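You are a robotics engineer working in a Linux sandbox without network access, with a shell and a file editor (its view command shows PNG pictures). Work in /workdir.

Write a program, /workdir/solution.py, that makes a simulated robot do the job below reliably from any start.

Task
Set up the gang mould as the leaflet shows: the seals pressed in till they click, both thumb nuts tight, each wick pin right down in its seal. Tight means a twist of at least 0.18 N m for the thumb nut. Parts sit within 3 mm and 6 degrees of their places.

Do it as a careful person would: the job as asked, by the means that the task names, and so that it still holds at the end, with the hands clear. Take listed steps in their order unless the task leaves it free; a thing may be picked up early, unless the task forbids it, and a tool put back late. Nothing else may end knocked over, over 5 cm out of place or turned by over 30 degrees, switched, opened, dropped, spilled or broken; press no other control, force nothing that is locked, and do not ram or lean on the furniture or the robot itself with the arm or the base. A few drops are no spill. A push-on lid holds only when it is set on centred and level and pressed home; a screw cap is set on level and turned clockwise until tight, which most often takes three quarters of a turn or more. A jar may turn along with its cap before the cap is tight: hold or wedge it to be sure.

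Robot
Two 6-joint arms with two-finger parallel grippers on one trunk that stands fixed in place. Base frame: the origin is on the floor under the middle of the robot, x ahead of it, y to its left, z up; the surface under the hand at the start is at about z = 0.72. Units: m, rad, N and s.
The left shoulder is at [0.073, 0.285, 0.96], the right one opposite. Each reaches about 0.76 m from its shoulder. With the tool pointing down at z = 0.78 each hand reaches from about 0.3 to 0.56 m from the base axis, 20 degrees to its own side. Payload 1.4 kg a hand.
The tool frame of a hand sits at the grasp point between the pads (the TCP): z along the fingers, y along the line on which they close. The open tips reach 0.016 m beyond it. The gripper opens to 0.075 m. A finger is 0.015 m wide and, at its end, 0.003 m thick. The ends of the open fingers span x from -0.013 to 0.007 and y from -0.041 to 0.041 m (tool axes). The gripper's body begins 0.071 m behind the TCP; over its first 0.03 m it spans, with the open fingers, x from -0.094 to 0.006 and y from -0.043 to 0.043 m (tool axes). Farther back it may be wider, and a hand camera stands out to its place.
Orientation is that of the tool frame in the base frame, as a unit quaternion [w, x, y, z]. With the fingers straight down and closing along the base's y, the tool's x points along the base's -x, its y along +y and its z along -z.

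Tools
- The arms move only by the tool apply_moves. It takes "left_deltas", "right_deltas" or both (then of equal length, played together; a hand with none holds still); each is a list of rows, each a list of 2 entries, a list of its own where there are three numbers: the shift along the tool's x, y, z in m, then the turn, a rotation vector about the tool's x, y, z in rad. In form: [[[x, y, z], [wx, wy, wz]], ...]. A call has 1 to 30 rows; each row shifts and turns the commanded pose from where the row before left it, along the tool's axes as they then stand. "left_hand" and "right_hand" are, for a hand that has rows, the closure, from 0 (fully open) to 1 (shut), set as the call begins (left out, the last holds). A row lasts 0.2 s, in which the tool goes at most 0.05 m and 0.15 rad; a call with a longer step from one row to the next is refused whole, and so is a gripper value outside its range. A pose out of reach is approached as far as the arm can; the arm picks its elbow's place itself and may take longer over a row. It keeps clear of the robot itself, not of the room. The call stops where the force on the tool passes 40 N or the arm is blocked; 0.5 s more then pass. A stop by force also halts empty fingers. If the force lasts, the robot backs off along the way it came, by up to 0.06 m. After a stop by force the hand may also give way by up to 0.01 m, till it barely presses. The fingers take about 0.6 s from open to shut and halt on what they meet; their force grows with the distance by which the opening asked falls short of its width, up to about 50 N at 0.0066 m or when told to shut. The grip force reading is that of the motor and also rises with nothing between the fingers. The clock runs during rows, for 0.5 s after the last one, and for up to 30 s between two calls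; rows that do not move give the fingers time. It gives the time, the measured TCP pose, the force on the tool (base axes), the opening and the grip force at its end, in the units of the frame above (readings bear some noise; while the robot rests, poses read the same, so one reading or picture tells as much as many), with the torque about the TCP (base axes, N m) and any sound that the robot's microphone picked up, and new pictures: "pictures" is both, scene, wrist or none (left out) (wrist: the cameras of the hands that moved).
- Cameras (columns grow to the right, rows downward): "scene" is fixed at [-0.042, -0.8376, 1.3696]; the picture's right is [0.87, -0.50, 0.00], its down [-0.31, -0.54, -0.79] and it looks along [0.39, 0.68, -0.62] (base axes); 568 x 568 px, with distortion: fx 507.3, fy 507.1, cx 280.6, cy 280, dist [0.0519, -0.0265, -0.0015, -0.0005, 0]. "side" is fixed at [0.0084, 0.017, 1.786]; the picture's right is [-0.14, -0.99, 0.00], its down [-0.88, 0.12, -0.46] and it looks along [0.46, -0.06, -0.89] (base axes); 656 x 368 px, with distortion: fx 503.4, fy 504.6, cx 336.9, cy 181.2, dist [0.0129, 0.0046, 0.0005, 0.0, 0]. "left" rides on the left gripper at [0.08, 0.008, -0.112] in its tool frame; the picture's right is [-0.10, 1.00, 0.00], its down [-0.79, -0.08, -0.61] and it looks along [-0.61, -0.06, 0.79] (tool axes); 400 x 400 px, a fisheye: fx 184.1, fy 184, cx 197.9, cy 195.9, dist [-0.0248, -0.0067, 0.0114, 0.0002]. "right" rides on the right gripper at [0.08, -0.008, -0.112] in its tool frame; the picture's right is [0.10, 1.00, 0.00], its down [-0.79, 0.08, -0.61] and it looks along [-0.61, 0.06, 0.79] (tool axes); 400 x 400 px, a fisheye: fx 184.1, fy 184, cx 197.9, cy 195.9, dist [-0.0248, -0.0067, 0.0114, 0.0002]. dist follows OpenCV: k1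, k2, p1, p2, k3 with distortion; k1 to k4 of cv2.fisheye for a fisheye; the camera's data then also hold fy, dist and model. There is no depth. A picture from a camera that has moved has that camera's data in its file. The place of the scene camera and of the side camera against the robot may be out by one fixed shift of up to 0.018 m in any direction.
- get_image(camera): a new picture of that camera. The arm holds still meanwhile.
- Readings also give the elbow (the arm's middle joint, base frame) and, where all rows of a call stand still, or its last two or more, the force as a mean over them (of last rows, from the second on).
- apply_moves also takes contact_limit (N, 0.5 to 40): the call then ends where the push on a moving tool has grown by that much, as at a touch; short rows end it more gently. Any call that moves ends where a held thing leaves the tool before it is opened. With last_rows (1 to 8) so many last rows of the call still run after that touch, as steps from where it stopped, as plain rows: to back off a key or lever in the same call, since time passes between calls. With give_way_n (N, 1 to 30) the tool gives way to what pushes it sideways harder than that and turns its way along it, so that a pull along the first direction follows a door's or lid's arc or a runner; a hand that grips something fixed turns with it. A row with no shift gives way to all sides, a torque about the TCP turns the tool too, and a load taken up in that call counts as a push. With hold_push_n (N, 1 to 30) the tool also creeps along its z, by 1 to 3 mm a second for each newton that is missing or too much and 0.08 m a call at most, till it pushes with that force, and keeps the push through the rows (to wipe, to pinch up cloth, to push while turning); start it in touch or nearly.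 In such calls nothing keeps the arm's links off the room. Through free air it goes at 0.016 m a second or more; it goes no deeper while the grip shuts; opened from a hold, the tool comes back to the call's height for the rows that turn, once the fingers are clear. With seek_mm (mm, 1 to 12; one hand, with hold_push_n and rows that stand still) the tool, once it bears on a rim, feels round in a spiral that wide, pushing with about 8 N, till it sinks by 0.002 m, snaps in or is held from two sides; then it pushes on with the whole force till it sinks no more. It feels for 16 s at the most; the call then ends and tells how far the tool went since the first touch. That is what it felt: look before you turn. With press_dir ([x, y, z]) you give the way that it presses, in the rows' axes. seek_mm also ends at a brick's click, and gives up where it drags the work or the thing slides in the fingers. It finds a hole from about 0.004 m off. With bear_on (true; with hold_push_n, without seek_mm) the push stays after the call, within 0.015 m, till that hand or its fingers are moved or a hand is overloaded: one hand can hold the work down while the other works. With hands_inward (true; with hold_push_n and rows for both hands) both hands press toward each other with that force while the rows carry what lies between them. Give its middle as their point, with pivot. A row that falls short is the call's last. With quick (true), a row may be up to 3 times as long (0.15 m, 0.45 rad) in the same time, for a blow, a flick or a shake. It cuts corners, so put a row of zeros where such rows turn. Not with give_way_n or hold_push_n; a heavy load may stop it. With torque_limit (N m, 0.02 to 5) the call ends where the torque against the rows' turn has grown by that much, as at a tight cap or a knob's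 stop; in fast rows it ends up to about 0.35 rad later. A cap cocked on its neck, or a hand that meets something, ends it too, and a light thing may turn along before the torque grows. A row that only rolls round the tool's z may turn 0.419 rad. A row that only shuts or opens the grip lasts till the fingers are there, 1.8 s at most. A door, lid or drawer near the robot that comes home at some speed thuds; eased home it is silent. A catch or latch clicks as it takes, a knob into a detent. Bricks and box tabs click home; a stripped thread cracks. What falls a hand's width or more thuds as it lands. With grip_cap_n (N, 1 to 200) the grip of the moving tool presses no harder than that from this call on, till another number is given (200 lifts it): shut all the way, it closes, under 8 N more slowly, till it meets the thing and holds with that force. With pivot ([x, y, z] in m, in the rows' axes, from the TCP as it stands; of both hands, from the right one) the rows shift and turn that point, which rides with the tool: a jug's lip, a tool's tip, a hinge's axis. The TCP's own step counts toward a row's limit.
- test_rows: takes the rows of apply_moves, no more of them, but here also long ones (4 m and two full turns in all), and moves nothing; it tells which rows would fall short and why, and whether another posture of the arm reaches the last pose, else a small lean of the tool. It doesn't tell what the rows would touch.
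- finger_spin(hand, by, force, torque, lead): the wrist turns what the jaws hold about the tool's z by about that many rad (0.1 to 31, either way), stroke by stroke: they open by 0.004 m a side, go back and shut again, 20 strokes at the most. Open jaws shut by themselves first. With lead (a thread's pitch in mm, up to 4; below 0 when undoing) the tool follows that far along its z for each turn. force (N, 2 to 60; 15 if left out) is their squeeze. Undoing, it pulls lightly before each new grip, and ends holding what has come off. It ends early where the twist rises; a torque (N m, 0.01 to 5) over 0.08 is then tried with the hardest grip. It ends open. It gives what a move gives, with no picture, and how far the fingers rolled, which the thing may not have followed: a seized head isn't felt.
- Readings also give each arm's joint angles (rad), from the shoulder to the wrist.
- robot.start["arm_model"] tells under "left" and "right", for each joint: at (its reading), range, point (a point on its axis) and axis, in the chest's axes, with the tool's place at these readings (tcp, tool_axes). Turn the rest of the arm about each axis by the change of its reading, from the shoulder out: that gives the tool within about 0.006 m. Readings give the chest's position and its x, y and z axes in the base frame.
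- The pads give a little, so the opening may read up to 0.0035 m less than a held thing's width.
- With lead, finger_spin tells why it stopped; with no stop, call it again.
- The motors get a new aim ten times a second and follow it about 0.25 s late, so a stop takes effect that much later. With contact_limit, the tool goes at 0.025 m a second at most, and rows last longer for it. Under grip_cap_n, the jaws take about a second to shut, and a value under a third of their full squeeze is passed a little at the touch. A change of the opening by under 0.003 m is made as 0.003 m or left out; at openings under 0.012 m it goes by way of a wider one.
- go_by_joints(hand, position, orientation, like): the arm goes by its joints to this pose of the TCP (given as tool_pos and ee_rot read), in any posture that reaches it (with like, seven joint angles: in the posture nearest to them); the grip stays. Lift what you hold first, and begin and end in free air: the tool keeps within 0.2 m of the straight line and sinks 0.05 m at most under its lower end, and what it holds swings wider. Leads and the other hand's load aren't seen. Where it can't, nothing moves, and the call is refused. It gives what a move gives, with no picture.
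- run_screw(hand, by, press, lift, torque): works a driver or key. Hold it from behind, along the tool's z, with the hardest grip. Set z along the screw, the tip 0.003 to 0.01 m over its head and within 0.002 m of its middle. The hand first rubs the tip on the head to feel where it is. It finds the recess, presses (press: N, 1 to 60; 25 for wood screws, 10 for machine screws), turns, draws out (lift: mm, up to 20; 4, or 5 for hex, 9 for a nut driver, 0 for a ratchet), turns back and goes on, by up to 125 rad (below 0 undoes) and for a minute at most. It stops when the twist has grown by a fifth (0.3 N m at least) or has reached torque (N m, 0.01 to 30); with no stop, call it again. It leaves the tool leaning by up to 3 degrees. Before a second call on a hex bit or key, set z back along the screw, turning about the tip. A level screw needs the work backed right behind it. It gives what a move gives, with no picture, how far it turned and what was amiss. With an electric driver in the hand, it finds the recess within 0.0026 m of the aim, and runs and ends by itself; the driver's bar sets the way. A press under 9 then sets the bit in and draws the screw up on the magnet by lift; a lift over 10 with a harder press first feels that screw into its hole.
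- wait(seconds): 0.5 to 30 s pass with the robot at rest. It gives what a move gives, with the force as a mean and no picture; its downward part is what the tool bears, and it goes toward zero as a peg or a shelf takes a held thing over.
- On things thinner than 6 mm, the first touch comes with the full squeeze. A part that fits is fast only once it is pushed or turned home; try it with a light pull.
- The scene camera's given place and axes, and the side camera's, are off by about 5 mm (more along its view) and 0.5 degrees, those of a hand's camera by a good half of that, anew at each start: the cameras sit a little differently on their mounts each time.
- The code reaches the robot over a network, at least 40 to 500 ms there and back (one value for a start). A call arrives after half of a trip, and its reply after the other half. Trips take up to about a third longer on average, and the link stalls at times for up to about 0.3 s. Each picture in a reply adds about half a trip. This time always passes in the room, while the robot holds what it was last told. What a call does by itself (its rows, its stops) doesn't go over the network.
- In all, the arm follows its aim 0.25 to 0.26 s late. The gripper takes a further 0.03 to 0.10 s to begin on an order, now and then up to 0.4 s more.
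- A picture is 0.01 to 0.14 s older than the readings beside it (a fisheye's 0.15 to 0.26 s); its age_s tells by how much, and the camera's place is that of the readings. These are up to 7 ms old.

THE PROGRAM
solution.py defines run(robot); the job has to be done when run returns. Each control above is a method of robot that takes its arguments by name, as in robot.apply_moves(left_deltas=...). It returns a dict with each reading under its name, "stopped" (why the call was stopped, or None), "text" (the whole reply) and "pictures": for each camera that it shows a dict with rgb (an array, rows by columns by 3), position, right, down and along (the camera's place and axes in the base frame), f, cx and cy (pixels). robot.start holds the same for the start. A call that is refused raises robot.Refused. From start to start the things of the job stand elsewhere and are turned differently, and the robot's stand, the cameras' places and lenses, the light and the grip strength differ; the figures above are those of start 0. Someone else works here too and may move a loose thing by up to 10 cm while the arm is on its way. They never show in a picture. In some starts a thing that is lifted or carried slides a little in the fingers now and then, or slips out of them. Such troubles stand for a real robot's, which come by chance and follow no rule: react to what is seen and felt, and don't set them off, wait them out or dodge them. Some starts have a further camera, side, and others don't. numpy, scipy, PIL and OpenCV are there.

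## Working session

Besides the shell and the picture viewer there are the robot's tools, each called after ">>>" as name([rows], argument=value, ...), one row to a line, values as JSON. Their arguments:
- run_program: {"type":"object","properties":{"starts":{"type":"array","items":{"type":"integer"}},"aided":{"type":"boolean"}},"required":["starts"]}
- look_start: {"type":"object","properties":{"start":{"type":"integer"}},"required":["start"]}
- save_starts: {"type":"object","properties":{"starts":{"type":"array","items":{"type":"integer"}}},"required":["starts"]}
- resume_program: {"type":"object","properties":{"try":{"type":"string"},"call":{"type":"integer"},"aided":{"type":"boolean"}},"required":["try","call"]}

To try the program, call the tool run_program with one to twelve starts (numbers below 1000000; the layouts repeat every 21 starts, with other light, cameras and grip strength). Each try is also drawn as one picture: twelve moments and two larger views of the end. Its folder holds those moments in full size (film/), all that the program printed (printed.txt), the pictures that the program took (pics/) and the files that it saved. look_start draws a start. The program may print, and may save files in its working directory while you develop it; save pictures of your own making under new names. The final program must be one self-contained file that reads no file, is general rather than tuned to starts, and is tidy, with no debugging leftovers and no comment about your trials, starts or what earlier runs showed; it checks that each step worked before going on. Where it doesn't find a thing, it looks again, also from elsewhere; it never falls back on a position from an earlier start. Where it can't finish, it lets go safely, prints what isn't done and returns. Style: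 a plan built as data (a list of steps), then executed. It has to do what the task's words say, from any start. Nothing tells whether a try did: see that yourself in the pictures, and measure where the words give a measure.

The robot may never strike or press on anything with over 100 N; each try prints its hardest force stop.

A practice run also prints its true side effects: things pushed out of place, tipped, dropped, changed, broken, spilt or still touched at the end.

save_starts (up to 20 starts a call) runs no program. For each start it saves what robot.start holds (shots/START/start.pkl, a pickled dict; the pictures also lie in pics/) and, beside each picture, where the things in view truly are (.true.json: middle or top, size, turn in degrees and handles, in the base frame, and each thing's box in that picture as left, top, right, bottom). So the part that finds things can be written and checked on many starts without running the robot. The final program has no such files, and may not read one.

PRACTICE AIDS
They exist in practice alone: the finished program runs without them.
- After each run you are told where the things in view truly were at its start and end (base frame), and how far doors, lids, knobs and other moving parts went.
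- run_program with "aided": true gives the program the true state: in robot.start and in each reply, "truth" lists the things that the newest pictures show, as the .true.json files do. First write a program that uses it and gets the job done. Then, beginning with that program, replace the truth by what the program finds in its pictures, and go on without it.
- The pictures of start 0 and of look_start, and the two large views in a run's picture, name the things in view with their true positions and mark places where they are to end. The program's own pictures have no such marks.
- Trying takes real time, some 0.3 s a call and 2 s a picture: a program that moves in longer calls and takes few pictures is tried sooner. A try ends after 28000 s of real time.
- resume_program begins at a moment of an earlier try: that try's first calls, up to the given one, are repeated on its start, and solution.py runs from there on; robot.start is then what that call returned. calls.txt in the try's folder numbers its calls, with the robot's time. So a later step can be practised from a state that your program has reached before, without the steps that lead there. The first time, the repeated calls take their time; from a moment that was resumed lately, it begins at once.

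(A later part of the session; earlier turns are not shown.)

View /workdir/tmp/nuts.png

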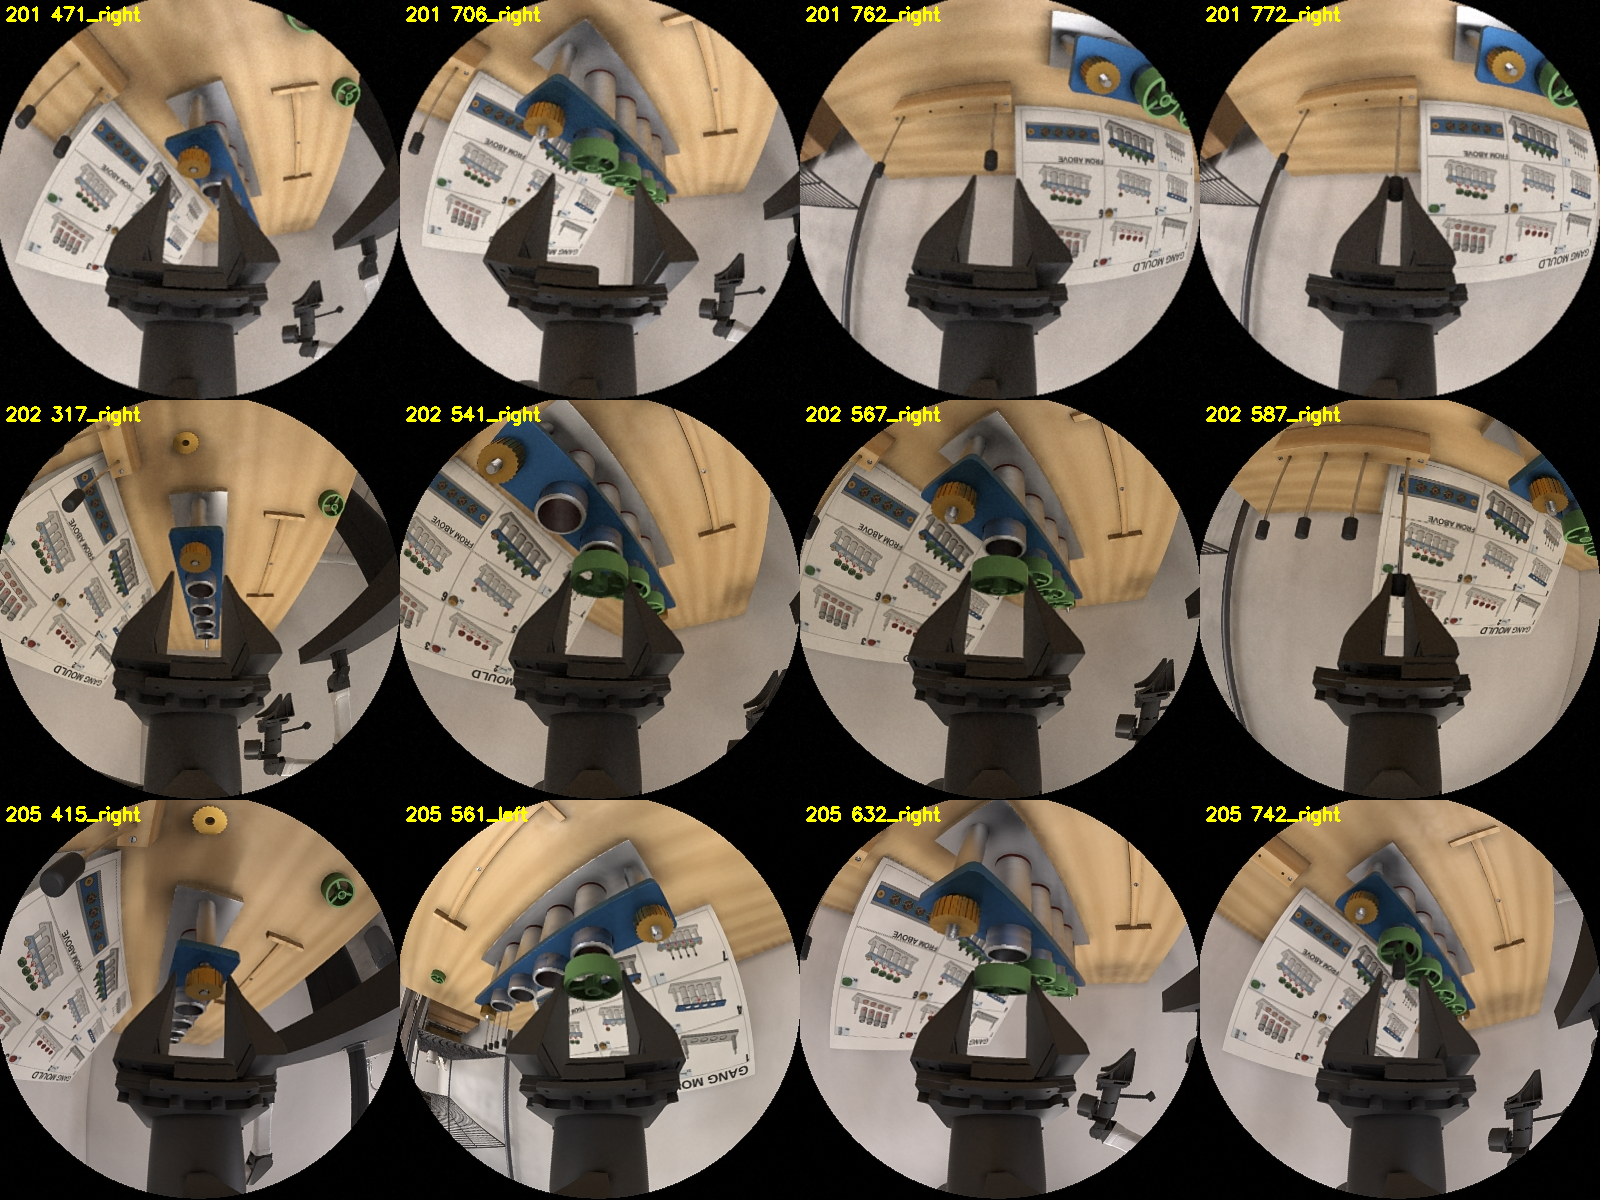

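>>> run_program(starts=[213,214,215,216,217,218,219,220,221])

```text
start 213: the program ran to its end; ended at 1359 s after 636 calls; force stops 0; side effects: none; picture: runs/043_start213/film.png
truly, at the start (base frame, m): mould tube middle [0.255, -0.058, 0.772], turned 13.0 degrees; centring cap middle [0.264, -0.21, 0.729], turned -34.0 degrees; wick pin middle [0.559, -0.216, 0.797], turned -90.0 degrees; mould tube middle [0.671, 0.365, 0.772], turned -179.0 degrees; centring cap middle [0.341, -0.368, 0.729], turned -101.0 degrees; wick pin middle [0.559, -0.262, 0.797], turned -90.0 degrees; mould tube middle [0.323, 0.431, 0.772], turned -46.0 degrees; centring cap middle [0.386, -0.196, 0.729], turned 65.0 degrees; wick pin middle [0.56, -0.307, 0.797], turned -90.0 degrees; mould tube middle [0.503, 0.385, 0.772], turned 27.0 degrees; centring cap middle [0.415, -0.327, 0.729], turned -86.0 degrees; wick pin middle [0.561, -0.354, 0.797], turned -90.0 degrees; clamp plate middle [0.34, 0.015, 0.736], turned -90.0 degrees; tip seal middle [0.293, 0.241, 0.729], turned -114.0 degrees; tip seal middle [0.29, 0.357, 0.729], turned -66.0 degrees; tip seal middle [0.471, 0.303, 0.729], turned -99.0 degrees
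truly, at the end (base frame, m): mould tube middle [0.475, -0.066, 0.792], turned 11.0 degrees; centring cap middle [0.475, 0.095, 0.846], turned 0.0 degrees; wick pin middle [0.475, -0.066, 0.808], turned -72.0 degrees; mould tube middle [0.475, 0.096, 0.792], turned 120.0 degrees; centring cap middle [0.475, -0.013, 0.846], turned -1.0 degrees; wick pin middle [0.474, 0.041, 0.808], turned -52.0 degrees; mould tube middle [0.475, 0.042, 0.792], turned -7.0 degrees; centring cap middle [0.475, -0.066, 0.846], turned 167.0 degrees; wick pin middle [0.475, -0.013, 0.808], turned -52.0 degrees; mould tube middle [0.475, -0.013, 0.792], turned -53.0 degrees; centring cap middle [0.474, 0.041, 0.846], turned -25.0 degrees; wick pin middle [0.475, 0.095, 0.808], turned -42.0 degrees; clamp plate middle [0.476, 0.015, 0.82], turned -90.0 degrees; tip seal middle [0.475, 0.042, 0.741], turned -95.0 degrees; tip seal middle [0.475, 0.096, 0.741], turned -45.0 degrees; tip seal middle [0.475, -0.066, 0.741], turned 176.0 degrees
The mould is set up.

start 214: the program ran to its end; ended at 1391 s after 681 calls; force stops 0; side effects: none; picture: runs/043_start214/film.png
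truly, at the start (base frame, m): mould tube middle [0.516, 0.188, 0.772], turned -53.0 degrees; centring cap middle [0.369, -0.335, 0.729], turned -173.0 degrees; wick pin middle [0.609, -0.266, 0.797], turned -90.0 degrees; mould tube middle [0.532, 0.356, 0.772], turned -93.0 degrees; centring cap middle [0.332, -0.263, 0.729], turned 112.0 degrees; wick pin middle [0.609, -0.312, 0.797], turned -90.0 degrees; mould tube middle [0.607, 0.281, 0.772], turned 161.0 degrees; centring cap middle [0.394, -0.408, 0.729], turned 91.0 degrees; wick pin middle [0.61, -0.357, 0.797], turned -90.0 degrees; mould tube middle [0.524, 0.269, 0.772], turned 43.0 degrees; centring cap middle [0.708, -0.3, 0.729], turned -41.0 degrees; wick pin middle [0.611, -0.404, 0.797], turned -90.0 degrees; clamp plate middle [0.39, -0.035, 0.736], turned -90.0 degrees; tip seal middle [0.341, 0.218, 0.729], turned -58.0 degrees; tip seal middle [0.397, 0.346, 0.729], turned 10.0 degrees; tip seal middle [0.407, 0.174, 0.729], turned 91.0 degrees
truly, at the end (base frame, m): mould tube middle [0.524, -0.008, 0.792], turned -92.0 degrees; centring cap middle [0.523, -0.009, 0.846], turned -92.0 degrees; wick pin middle [0.524, 0.046, 0.808], turned -52.0 degrees; mould tube middle [0.524, -0.116, 0.792], turned -143.0 degrees; centring cap middle [0.524, -0.061, 0.846], turned 113.0 degrees; wick pin middle [0.523, -0.008, 0.808], turned -61.0 degrees; mould tube middle [0.524, 0.046, 0.792], turned 111.0 degrees; centring cap middle [0.524, 0.046, 0.846], turned 171.0 degrees; wick pin middle [0.524, -0.061, 0.808], turned -51.0 degrees; mould tube middle [0.524, -0.062, 0.792], turned -7.0 degrees; centring cap middle [0.524, -0.115, 0.846], turned 29.0 degrees; wick pin middle [0.524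, -0.115, 0.808], turned -61.0 degrees; clamp plate middle [0.525, -0.035, 0.82], turned -90.0 degrees; tip seal middle [0.525, 0.046, 0.741], turned 173.0 degrees; tip seal middle [0.525, -0.008, 0.741], turned -30.0 degrees; tip seal middle [0.525, -0.116, 0.741], turned -17.0 degrees
The mould is set up.

start 215: the program ran to its end; ended at 1224 s after 613 calls; force stops 0; side effects: none; picture: runs/043_start215/film.png
truly, at the start (base frame, m): mould tube middle [0.313, 0.32, 0.772], turned -6.0 degrees; centring cap middle [0.209, 0.007, 0.729], turned -64.0 degrees; wick pin middle [0.509, -0.216, 0.797], turned -90.0 degrees; mould tube middle [0.62, 0.327, 0.772], turned 43.0 degrees; centring cap middle [0.392, -0.415, 0.729], turned -99.0 degrees; wick pin middle [0.509, -0.262, 0.797], turned -90.0 degrees; mould tube middle [0.541, 0.254, 0.772], turned 22.0 degrees; centring cap middle [0.586, -0.296, 0.729], turned -82.0 degrees; wick pin middle [0.51, -0.307, 0.797], turned -90.0 degrees; mould tube middle [0.49, 0.366, 0.772], turned 179.0 degrees; centring cap middle [0.251, -0.407, 0.729], turned 135.0 degrees; wick pin middle [0.511, -0.354, 0.797], turned -90.0 degrees; clamp plate middle [0.29, 0.015, 0.736], turned -90.0 degrees; tip seal middle [0.274, 0.225, 0.729], turned -71.0 degrees; tip seal middle [0.282, 0.388, 0.729], turned -28.0 degrees; tip seal middle [0.47, 0.222, 0.729], turned 122.0 degrees
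truly, at the end (base frame, m): mould tube middle [0.425, -0.012, 0.792], turned -85.0 degrees; centring cap middle [0.425, -0.066, 0.846], turned -153.0 degrees; wick pin middle [0.425, -0.066, 0.808], turned -71.0 degrees; mould tube middle [0.425, 0.096, 0.792], turned -16.0 degrees; centring cap middle [0.424, 0.095, 0.846], turned -26.0 degrees; wick pin middle [0.424, 0.041, 0.808], turned -52.0 degrees; mould tube middle [0.425, 0.042, 0.792], turned -37.0 degrees; centring cap middle [0.425, -0.012, 0.846], turned 50.0 degrees; wick pin middle [0.425, -0.012, 0.808], turned -52.0 degrees; mould tube middle [0.424, -0.066, 0.792], turned 116.0 degrees; centring cap middle [0.424, 0.041, 0.846], turned 166.0 degrees; wick pin middle [0.424, 0.095, 0.808], turned -32.0 degrees; clamp plate middle [0.425, 0.015, 0.82], turned -90.0 degrees; tip seal middle [0.425, 0.042, 0.741], turned -147.0 degrees; tip seal middle [0.425, 0.096, 0.741], turned 113.0 degrees; tip seal middle [0.425, -0.012, 0.741], turned -45.0 degrees
The mould is set up.

start 216: the program ran to its end; ended at 1620 s after 800 calls; force stops 0; side effects: none; picture: runs/043_start216/film.png
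truly, at the start (base frame, m): mould tube middle [0.525, 0.241, 0.772], turned 93.0 degrees; centring cap middle [0.329, -0.359, 0.729], turned -65.0 degrees; wick pin middle [0.559, -0.216, 0.797], turned -90.0 degrees; mould tube middle [0.524, 0.321, 0.772], turned -110.0 degrees; centring cap middle [0.318, -0.236, 0.729], turned 54.0 degrees; wick pin middle [0.559, -0.262, 0.797], turned -90.0 degrees; mould tube middle [0.259, 0.102, 0.772], turned -44.0 degrees; centring cap middle [0.734, -0.274, 0.729], turned 19.0 degrees; wick pin middle [0.56, -0.307, 0.797], turned -90.0 degrees; mould tube middle [0.298, 0.386, 0.772], turned -60.0 degrees; centring cap middle [0.272, -0.042, 0.729], turned 3.0 degrees; wick pin middle [0.561, -0.354, 0.797], turned -90.0 degrees; clamp plate middle [0.34, 0.015, 0.736], turned -90.0 degrees; tip seal middle [0.295, 0.245, 0.729], turned -111.0 degrees; tip seal middle [0.38, 0.368, 0.729], turned -90.0 degrees; tip seal middle [0.369, 0.241, 0.729], turned 173.0 degrees
truly, at the end (base frame, m): mould tube middle [0.475, 0.042, 0.792], turned 46.0 degrees; centring cap middle [0.473, -0.012, 0.846], turned 43.0 degrees; wick pin middle [0.474, -0.066, 0.808], turned -31.0 degrees; mould tube middle [0.474, -0.012, 0.792], turned -167.0 degrees; centring cap middle [0.474, 0.043, 0.846], turned 46.0 degrees; wick pin middle [0.473, -0.012, 0.808], turned -31.0 degrees; mould tube middle [0.474, -0.066, 0.792], turned -44.0 degrees; centring cap middle [0.473, -0.067, 0.846], turned 106.0 degrees; wick pin middle [0.474, 0.042, 0.808], turned -41.0 degrees; mould tube middle [0.475, 0.096, 0.792], turned -158.0 degrees; centring cap middle [0.461, 0.095, 0.848], turned 38.0 degrees; wick pin middle [0.474, 0.096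, 0.808], turned -93.0 degrees; clamp plate middle [0.475, 0.014, 0.82], turned -90.0 degrees; tip seal middle [0.475, 0.042, 0.741], turned -148.0 degrees; tip seal middle [0.475, -0.012, 0.741], turned 156.0 degrees; tip seal middle [0.475, -0.066, 0.741], turned 175.0 degrees
Could not yet screw thumb nut 1 tight: the right arm stopped: stopped in row 6 (right hand): the held thing left the tool; the commanded pose is now the measured one.
Could not yet screw thumb nut 1 tight: the nut is not where it was.
Could not yet push wick pin 1 down into its seal: the pin's point is beside the hole of its seal.
The mould is set up.

start 217: the program ran to its end; ended at 1995 s after 1022 calls; force stops 0; side effects: none; picture: runs/043_start217/film.png
truly, at the start (base frame, m): mould tube middle [0.338, 0.165, 0.772], turned -9.0 degrees; centring cap middle [0.693, -0.425, 0.729], turned -2.0 degrees; wick pin middle [0.559, -0.366, 0.797], turned -90.0 degrees; mould tube middle [0.515, 0.102, 0.772], turned 178.0 degrees; centring cap middle [0.29, -0.46, 0.729], turned -66.0 degrees; wick pin middle [0.559, -0.412, 0.797], turned -90.0 degrees; mould tube middle [0.512, 0.204, 0.772], turned 42.0 degrees; centring cap middle [0.403, -0.398, 0.729], turned 177.0 degrees; wick pin middle [0.56, -0.457, 0.797], turned -90.0 degrees; mould tube middle [0.734, 0.166, 0.772], turned 91.0 degrees; centring cap middle [0.441, -0.541, 0.729], turned 177.0 degrees; wick pin middle [0.561, -0.504, 0.797], turned -90.0 degrees; clamp plate middle [0.34, -0.135, 0.736], turned -90.0 degrees; tip seal middle [0.295, 0.098, 0.729], turned -22.0 degrees; tip seal middle [0.399, 0.318, 0.729], turned -179.0 degrees; tip seal middle [0.416, 0.117, 0.729], turned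 -78.0 degrees
truly, at the end (base frame, m): mould tube middle [0.475, -0.217, 0.792], turned -62.0 degrees; centring cap middle [0.475, -0.217, 0.846], turned 69.0 degrees; wick pin middle [0.475, -0.054, 0.808], turned -73.0 degrees; mould tube middle [0.474, -0.162, 0.792], turned -166.0 degrees; centring cap middle [0.474, -0.163, 0.846], turned 50.0 degrees; wick pin middle [0.473, -0.108, 0.808], turned -73.0 degrees; mould tube middle [0.474, -0.108, 0.792], turned -1.0 degrees; centring cap middle [0.474, -0.054, 0.846], turned -137.0 degrees; wick pin middle [0.474, -0.163, 0.808], turned -64.0 degrees; mould tube middle [0.474, -0.054, 0.792], turned 100.0 degrees; centring cap middle [0.473, -0.108, 0.846], turned -88.0 degrees; wick pin middle [0.475, -0.217, 0.808], turned -63.0 degrees; clamp plate middle [0.475, -0.135, 0.82], turned -90.0 degrees; tip seal middle [0.475, -0.216, 0.741], turned 59.0 degrees; tip seal middle [0.475, -0.108, 0.741], turned 138.0 degrees; tip seal middle [0.475, -0.162, 0.741], turned -117.0 degrees
Could not yet stand tube 4 on its seal: the tube is not where it was.
Could not yet lay the clamp plate over the tubes: the right arm stopped: stopped in row 6 (right hand): the held thing left the tool; the commanded pose is now the measured one.
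Could not yet set cap 4 on its tube: the cap is not where it was.
Could not yet set cap 4 on its tube: the cap is not where it was.
The mould is set up.

start 218: the program ran to its end; ended at 1362 s after 669 calls; force stops 0; side effects: none; picture: runs/043_start218/film.png
truly, at the start (base frame, m): mould tube middle [0.254, 0.34, 0.772], turned 81.0 degrees; centring cap middle [0.424, -0.366, 0.729], turned -134.0 degrees; wick pin middle [0.559, -0.166, 0.797], turned -90.0 degrees; mould tube middle [0.64, 0.406, 0.772], turned -3.0 degrees; centring cap middle [0.432, -0.232, 0.729], turned -52.0 degrees; wick pin middle [0.559, -0.212, 0.797], turned -90.0 degrees; mould tube middle [0.505, 0.311, 0.772], turned -58.0 degrees; centring cap middle [0.339, -0.35, 0.729], turned -3.0 degrees; wick pin middle [0.56, -0.257, 0.797], turned -90.0 degrees; mould tube middle [0.327, 0.442, 0.772], turned -97.0 degrees; centring cap middle [0.324, -0.197, 0.729], turned 9.0 degrees; wick pin middle [0.561, -0.304, 0.797], turned -90.0 degrees; clamp plate middle [0.34, 0.065, 0.736], turned -90.0 degrees; tip seal middle [0.415, 0.295, 0.729], turned -69.0 degrees; tip seal middle [0.337, 0.328, 0.729], turned -62.0 degrees; tip seal middle [0.401, 0.224, 0.729], turned 2.0 degrees
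truly, at the end (base frame, m): mould tube middle [0.475, 0.092, 0.792], turned 30.0 degrees; centring cap middle [0.474, 0.04, 0.846], turned -67.0 degrees; wick pin middle [0.475, -0.015, 0.808], turned -70.0 degrees; mould tube middle [0.474, 0.146, 0.792], turned -63.0 degrees; centring cap middle [0.475, 0.093, 0.846], turned -13.0 degrees; wick pin middle [0.474, 0.039, 0.808], turned -60.0 degrees; mould tube middle [0.475, -0.016, 0.792], turned -97.0 degrees; centring cap middle [0.475, -0.015, 0.846], turned 84.0 degrees; wick pin middle [0.475, 0.093, 0.808], turned -50.0 degrees; mould tube middle [0.475, 0.038, 0.792], turned -67.0 degrees; centring cap middle [0.475, 0.147, 0.846], turned 34.0 degrees; wick pin middle [0.475, 0.147, 0.808], turned -40.0 degrees; clamp plate middle [0.475, 0.065, 0.82], turned -90.0 degrees; tip seal middle [0.475, 0.092, 0.741], turned 164.0 degrees; tip seal middle [0.475, 0.038, 0.741], turned -122.0 degrees; tip seal middle [0.475, 0.146, 0.741], turned -128.0 degrees
The mould is set up.

start 219: the program ran to its end; ended at 1320 s after 677 calls; force stops 0; side effects: none; picture: runs/043_start219/film.png
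truly, at the start (base frame, m): mould tube middle [0.404, 0.394, 0.772], turned 115.0 degrees; centring cap middle [0.636, -0.354, 0.729], turned 35.0 degrees; wick pin middle [0.559, -0.266, 0.797], turned -90.0 degrees; mould tube middle [0.335, 0.217, 0.772], turned -16.0 degrees; centring cap middle [0.486, -0.396, 0.729], turned -82.0 degrees; wick pin middle [0.559, -0.312, 0.797], turned -90.0 degrees; mould tube middle [0.5, 0.3, 0.772], turned -168.0 degrees; centring cap middle [0.263, -0.065, 0.729], turned -88.0 degrees; wick pin middle [0.56, -0.357, 0.797], turned -90.0 degrees; mould tube middle [0.689, 0.257, 0.772], turned 151.0 degrees; centring cap middle [0.402, -0.477, 0.729], turned 43.0 degrees; wick pin middle [0.561, -0.404, 0.797], turned -90.0 degrees; clamp plate middle [0.34, -0.035, 0.736], turned -90.0 degrees; tip seal middle [0.266, 0.09, 0.729], turned -69.0 degrees; tip seal middle [0.306, 0.341, 0.729], turned 119.0 degrees; tip seal middle [0.468, 0.211, 0.729], turned -86.0 degrees
truly, at the end (base frame, m): mould tube middle [0.474, -0.062, 0.792], turned 57.0 degrees; centring cap middle [0.475, -0.116, 0.846], turned 117.0 degrees; wick pin middle [0.474, -0.008, 0.808], turned -69.0 degrees; mould tube middle [0.475, -0.116, 0.792], turned -55.0 degrees; centring cap middle [0.475, -0.062, 0.846], turned 69.0 degrees; wick pin middle [0.474, 0.045, 0.808], turned -52.0 degrees; mould tube middle [0.474, -0.008, 0.792], turned 134.0 degrees; centring cap middle [0.473, 0.045, 0.846], turned -52.0 degrees; wick pin middle [0.475, -0.062, 0.808], turned -52.0 degrees; mould tube middle [0.474, 0.045, 0.792], turned 100.0 degrees; centring cap middle [0.474, -0.008, 0.846], turned 114.0 degrees; wick pin middle [0.475, -0.116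, 0.808], turned -62.0 degrees; clamp plate middle [0.475, -0.035, 0.82], turned -90.0 degrees; tip seal middle [0.475, -0.116, 0.741], turned -128.0 degrees; tip seal middle [0.475, -0.062, 0.741], turned 21.0 degrees; tip seal middle [0.475, -0.008, 0.741], turned -93.0 degrees
Could not yet press seal 1 in till it clicks: the seal is not where it was.
The mould is set up.

start 220: the program ran to its end; ended at 1348 s after 690 calls; force stops 0; side effects: none; picture: runs/043_start220/film.png
truly, at the start (base frame, m): mould tube middle [0.354, -0.032, 0.772], turned 93.0 degrees; centring cap middle [0.465, -0.401, 0.729], turned 177.0 degrees; wick pin middle [0.659, -0.316, 0.797], turned -90.0 degrees; mould tube middle [0.529, 0.338, 0.772], turned 36.0 degrees; centring cap middle [0.354, -0.102, 0.729], turned -27.0 degrees; wick pin middle [0.659, -0.362, 0.797], turned -90.0 degrees; mould tube middle [0.647, 0.321, 0.772], turned -2.0 degrees; centring cap middle [0.466, -0.313, 0.729], turned 128.0 degrees; wick pin middle [0.66, -0.407, 0.797], turned -90.0 degrees; mould tube middle [0.637, 0.155, 0.772], turned -143.0 degrees; centring cap middle [0.446, -0.518, 0.729], turned -41.0 degrees; wick pin middle [0.661, -0.454, 0.797], turned -90.0 degrees; clamp plate middle [0.44, -0.085, 0.736], turned -90.0 degrees; tip seal middle [0.406, 0.118, 0.729], turned -67.0 degrees; tip seal middle [0.386, 0.276, 0.729], turned -130.0 degrees; tip seal middle [0.507, 0.154, 0.729], turned -84.0 degrees
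truly, at the end (base frame, m): mould tube middle [0.575, -0.166, 0.792], turned 62.0 degrees; centring cap middle [0.574, -0.058, 0.846], turned -113.0 degrees; wick pin middle [0.574, -0.004, 0.808], turned -63.0 degrees; mould tube middle [0.574, -0.113, 0.792], turned -15.0 degrees; centring cap middle [0.574, -0.166, 0.846], turned -17.0 degrees; wick pin middle [0.574, -0.058, 0.808], turned -52.0 degrees; mould tube middle [0.574, -0.058, 0.792], turned -42.0 degrees; centring cap middle [0.574, -0.112, 0.846], turned 179.0 degrees; wick pin middle [0.574, -0.112, 0.808], turned -61.0 degrees; mould tube middle [0.574, -0.004, 0.792], turned -174.0 degrees; centring cap middle [0.574, -0.004, 0.846], turned 20.0 degrees; wick pin middle [0.574, -0.166, 0.808], turned -62.0 degrees; clamp plate middle [0.574, -0.085, 0.82], turned -90.0 degrees; tip seal middle [0.575, -0.166, 0.741], turned -46.0 degrees; tip seal middle [0.575, -0.004, 0.741], turned -94.0 degrees; tip seal middle [0.575, -0.112, 0.741], turned -107.0 degrees
The mould is set up.

start 221: the program ran to its end; ended at 1522 s after 658 calls; force stops 0; side effects: none; picture: runs/043_start221/film.png
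truly, at the start (base frame, m): mould tube middle [0.463, 0.265, 0.772], turned -113.0 degrees; centring cap middle [0.357, -0.345, 0.729], turned 2.0 degrees; wick pin middle [0.559, -0.266, 0.797], turned -90.0 degrees; mould tube middle [0.643, 0.311, 0.772], turned 90.0 degrees; centring cap middle [0.472, -0.369, 0.729], turned 179.0 degrees; wick pin middle [0.559, -0.312, 0.797], turned -90.0 degrees; mould tube middle [0.424, 0.353, 0.772], turned 139.0 degrees; centring cap middle [0.251, -0.406, 0.729], turned -74.0 degrees; wick pin middle [0.56, -0.357, 0.797], turned -90.0 degrees; mould tube middle [0.278, 0.276, 0.772], turned -94.0 degrees; centring cap middle [0.249, -0.047, 0.729], turned 80.0 degrees; wick pin middle [0.561, -0.404, 0.797], turned -90.0 degrees; clamp plate middle [0.34, -0.037, 0.736], turned -92.0 degrees; tip seal middle [0.341, 0.159, 0.729], turned -96.0 degrees; tip seal middle [0.339, 0.401, 0.729], turned -53.0 degrees; tip seal middle [0.423, 0.166, 0.729], turned -103.0 degrees
truly, at the end (base frame, m): mould tube middle [0.474, -0.062, 0.792], turned -166.0 degrees; centring cap middle [0.474, -0.009, 0.846], turned 85.0 degrees; wick pin middle [0.475, -0.009, 0.808], turned -80.0 degrees; mould tube middle [0.475, 0.046, 0.792], turned 37.0 degrees; centring cap middle [0.476, -0.062, 0.846], turned -46.0 degrees; wick pin middle [0.475, 0.046, 0.808], turned -50.0 degrees; mould tube middle [0.474, -0.116, 0.792], turned 95.0 degrees; centring cap middle [0.475, -0.115, 0.846], turned 61.0 degrees; wick pin middle [0.476, -0.062, 0.808], turned -60.0 degrees; mould tube middle [0.474, -0.008, 0.792], turned -97.0 degrees; centring cap middle [0.475, 0.046, 0.846], turned 119.0 degrees; wick pin middle [0.475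, -0.115, 0.808], turned -70.0 degrees; clamp plate middle [0.475, -0.035, 0.82], turned -90.0 degrees; tip seal middle [0.475, -0.116, 0.741], turned -87.0 degrees; tip seal middle [0.475, -0.062, 0.741], turned -63.0 degrees; tip seal middle [0.475, -0.008, 0.741], turned -155.0 degrees
Could not yet screw thumb nut 2 tight: the right arm stopped: stopped in row 8 (right hand): the held thing left the tool; the commanded pose is now the measured one.
The mould is set up.
```

```bash
cd /workdir; python - <<'E'
import cv2, glob, numpy as np
fs=sorted(glob.glob('runs/043_start216/pics/*.png')); fs=[f for f in fs if 'left' in f or 'right' in f]
fs=fs[-44:-16]
print([f.split('/')[-1] for f in fs])
ims=[cv2.putText(cv2.imread(f)[:300,50:350].copy(),f.split('/')[-1][:-4],(5,20),0,0.6,(0,255,255),2) for f in fs]
while len(ims)%6: ims.append(0*ims[0])
cv2.imwrite('tmp/m216.png',np.vstack([np.hstack(ims[i:i+6]) for i in range(0,len(ims),6)]))
E
```

```text
['656_right.png', '666_right.png', '668_right.png', '670_right.png', '676_right.png', '678_right.png', '681_right.png', '690_right.png', '693_right.png', '699_right.png', '702_right.png', '716_right.png', '718_right.png', '727_right.png', '730_right.png', '739_right.png', '741_right.png', '743_right.png', '745_right.png', '747_right.png', '749_right.png', '758_right.png', '762_right.png', '771_right.png', '774_right.png', '784_right.png', '786_right.png', '788_right.png']
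```

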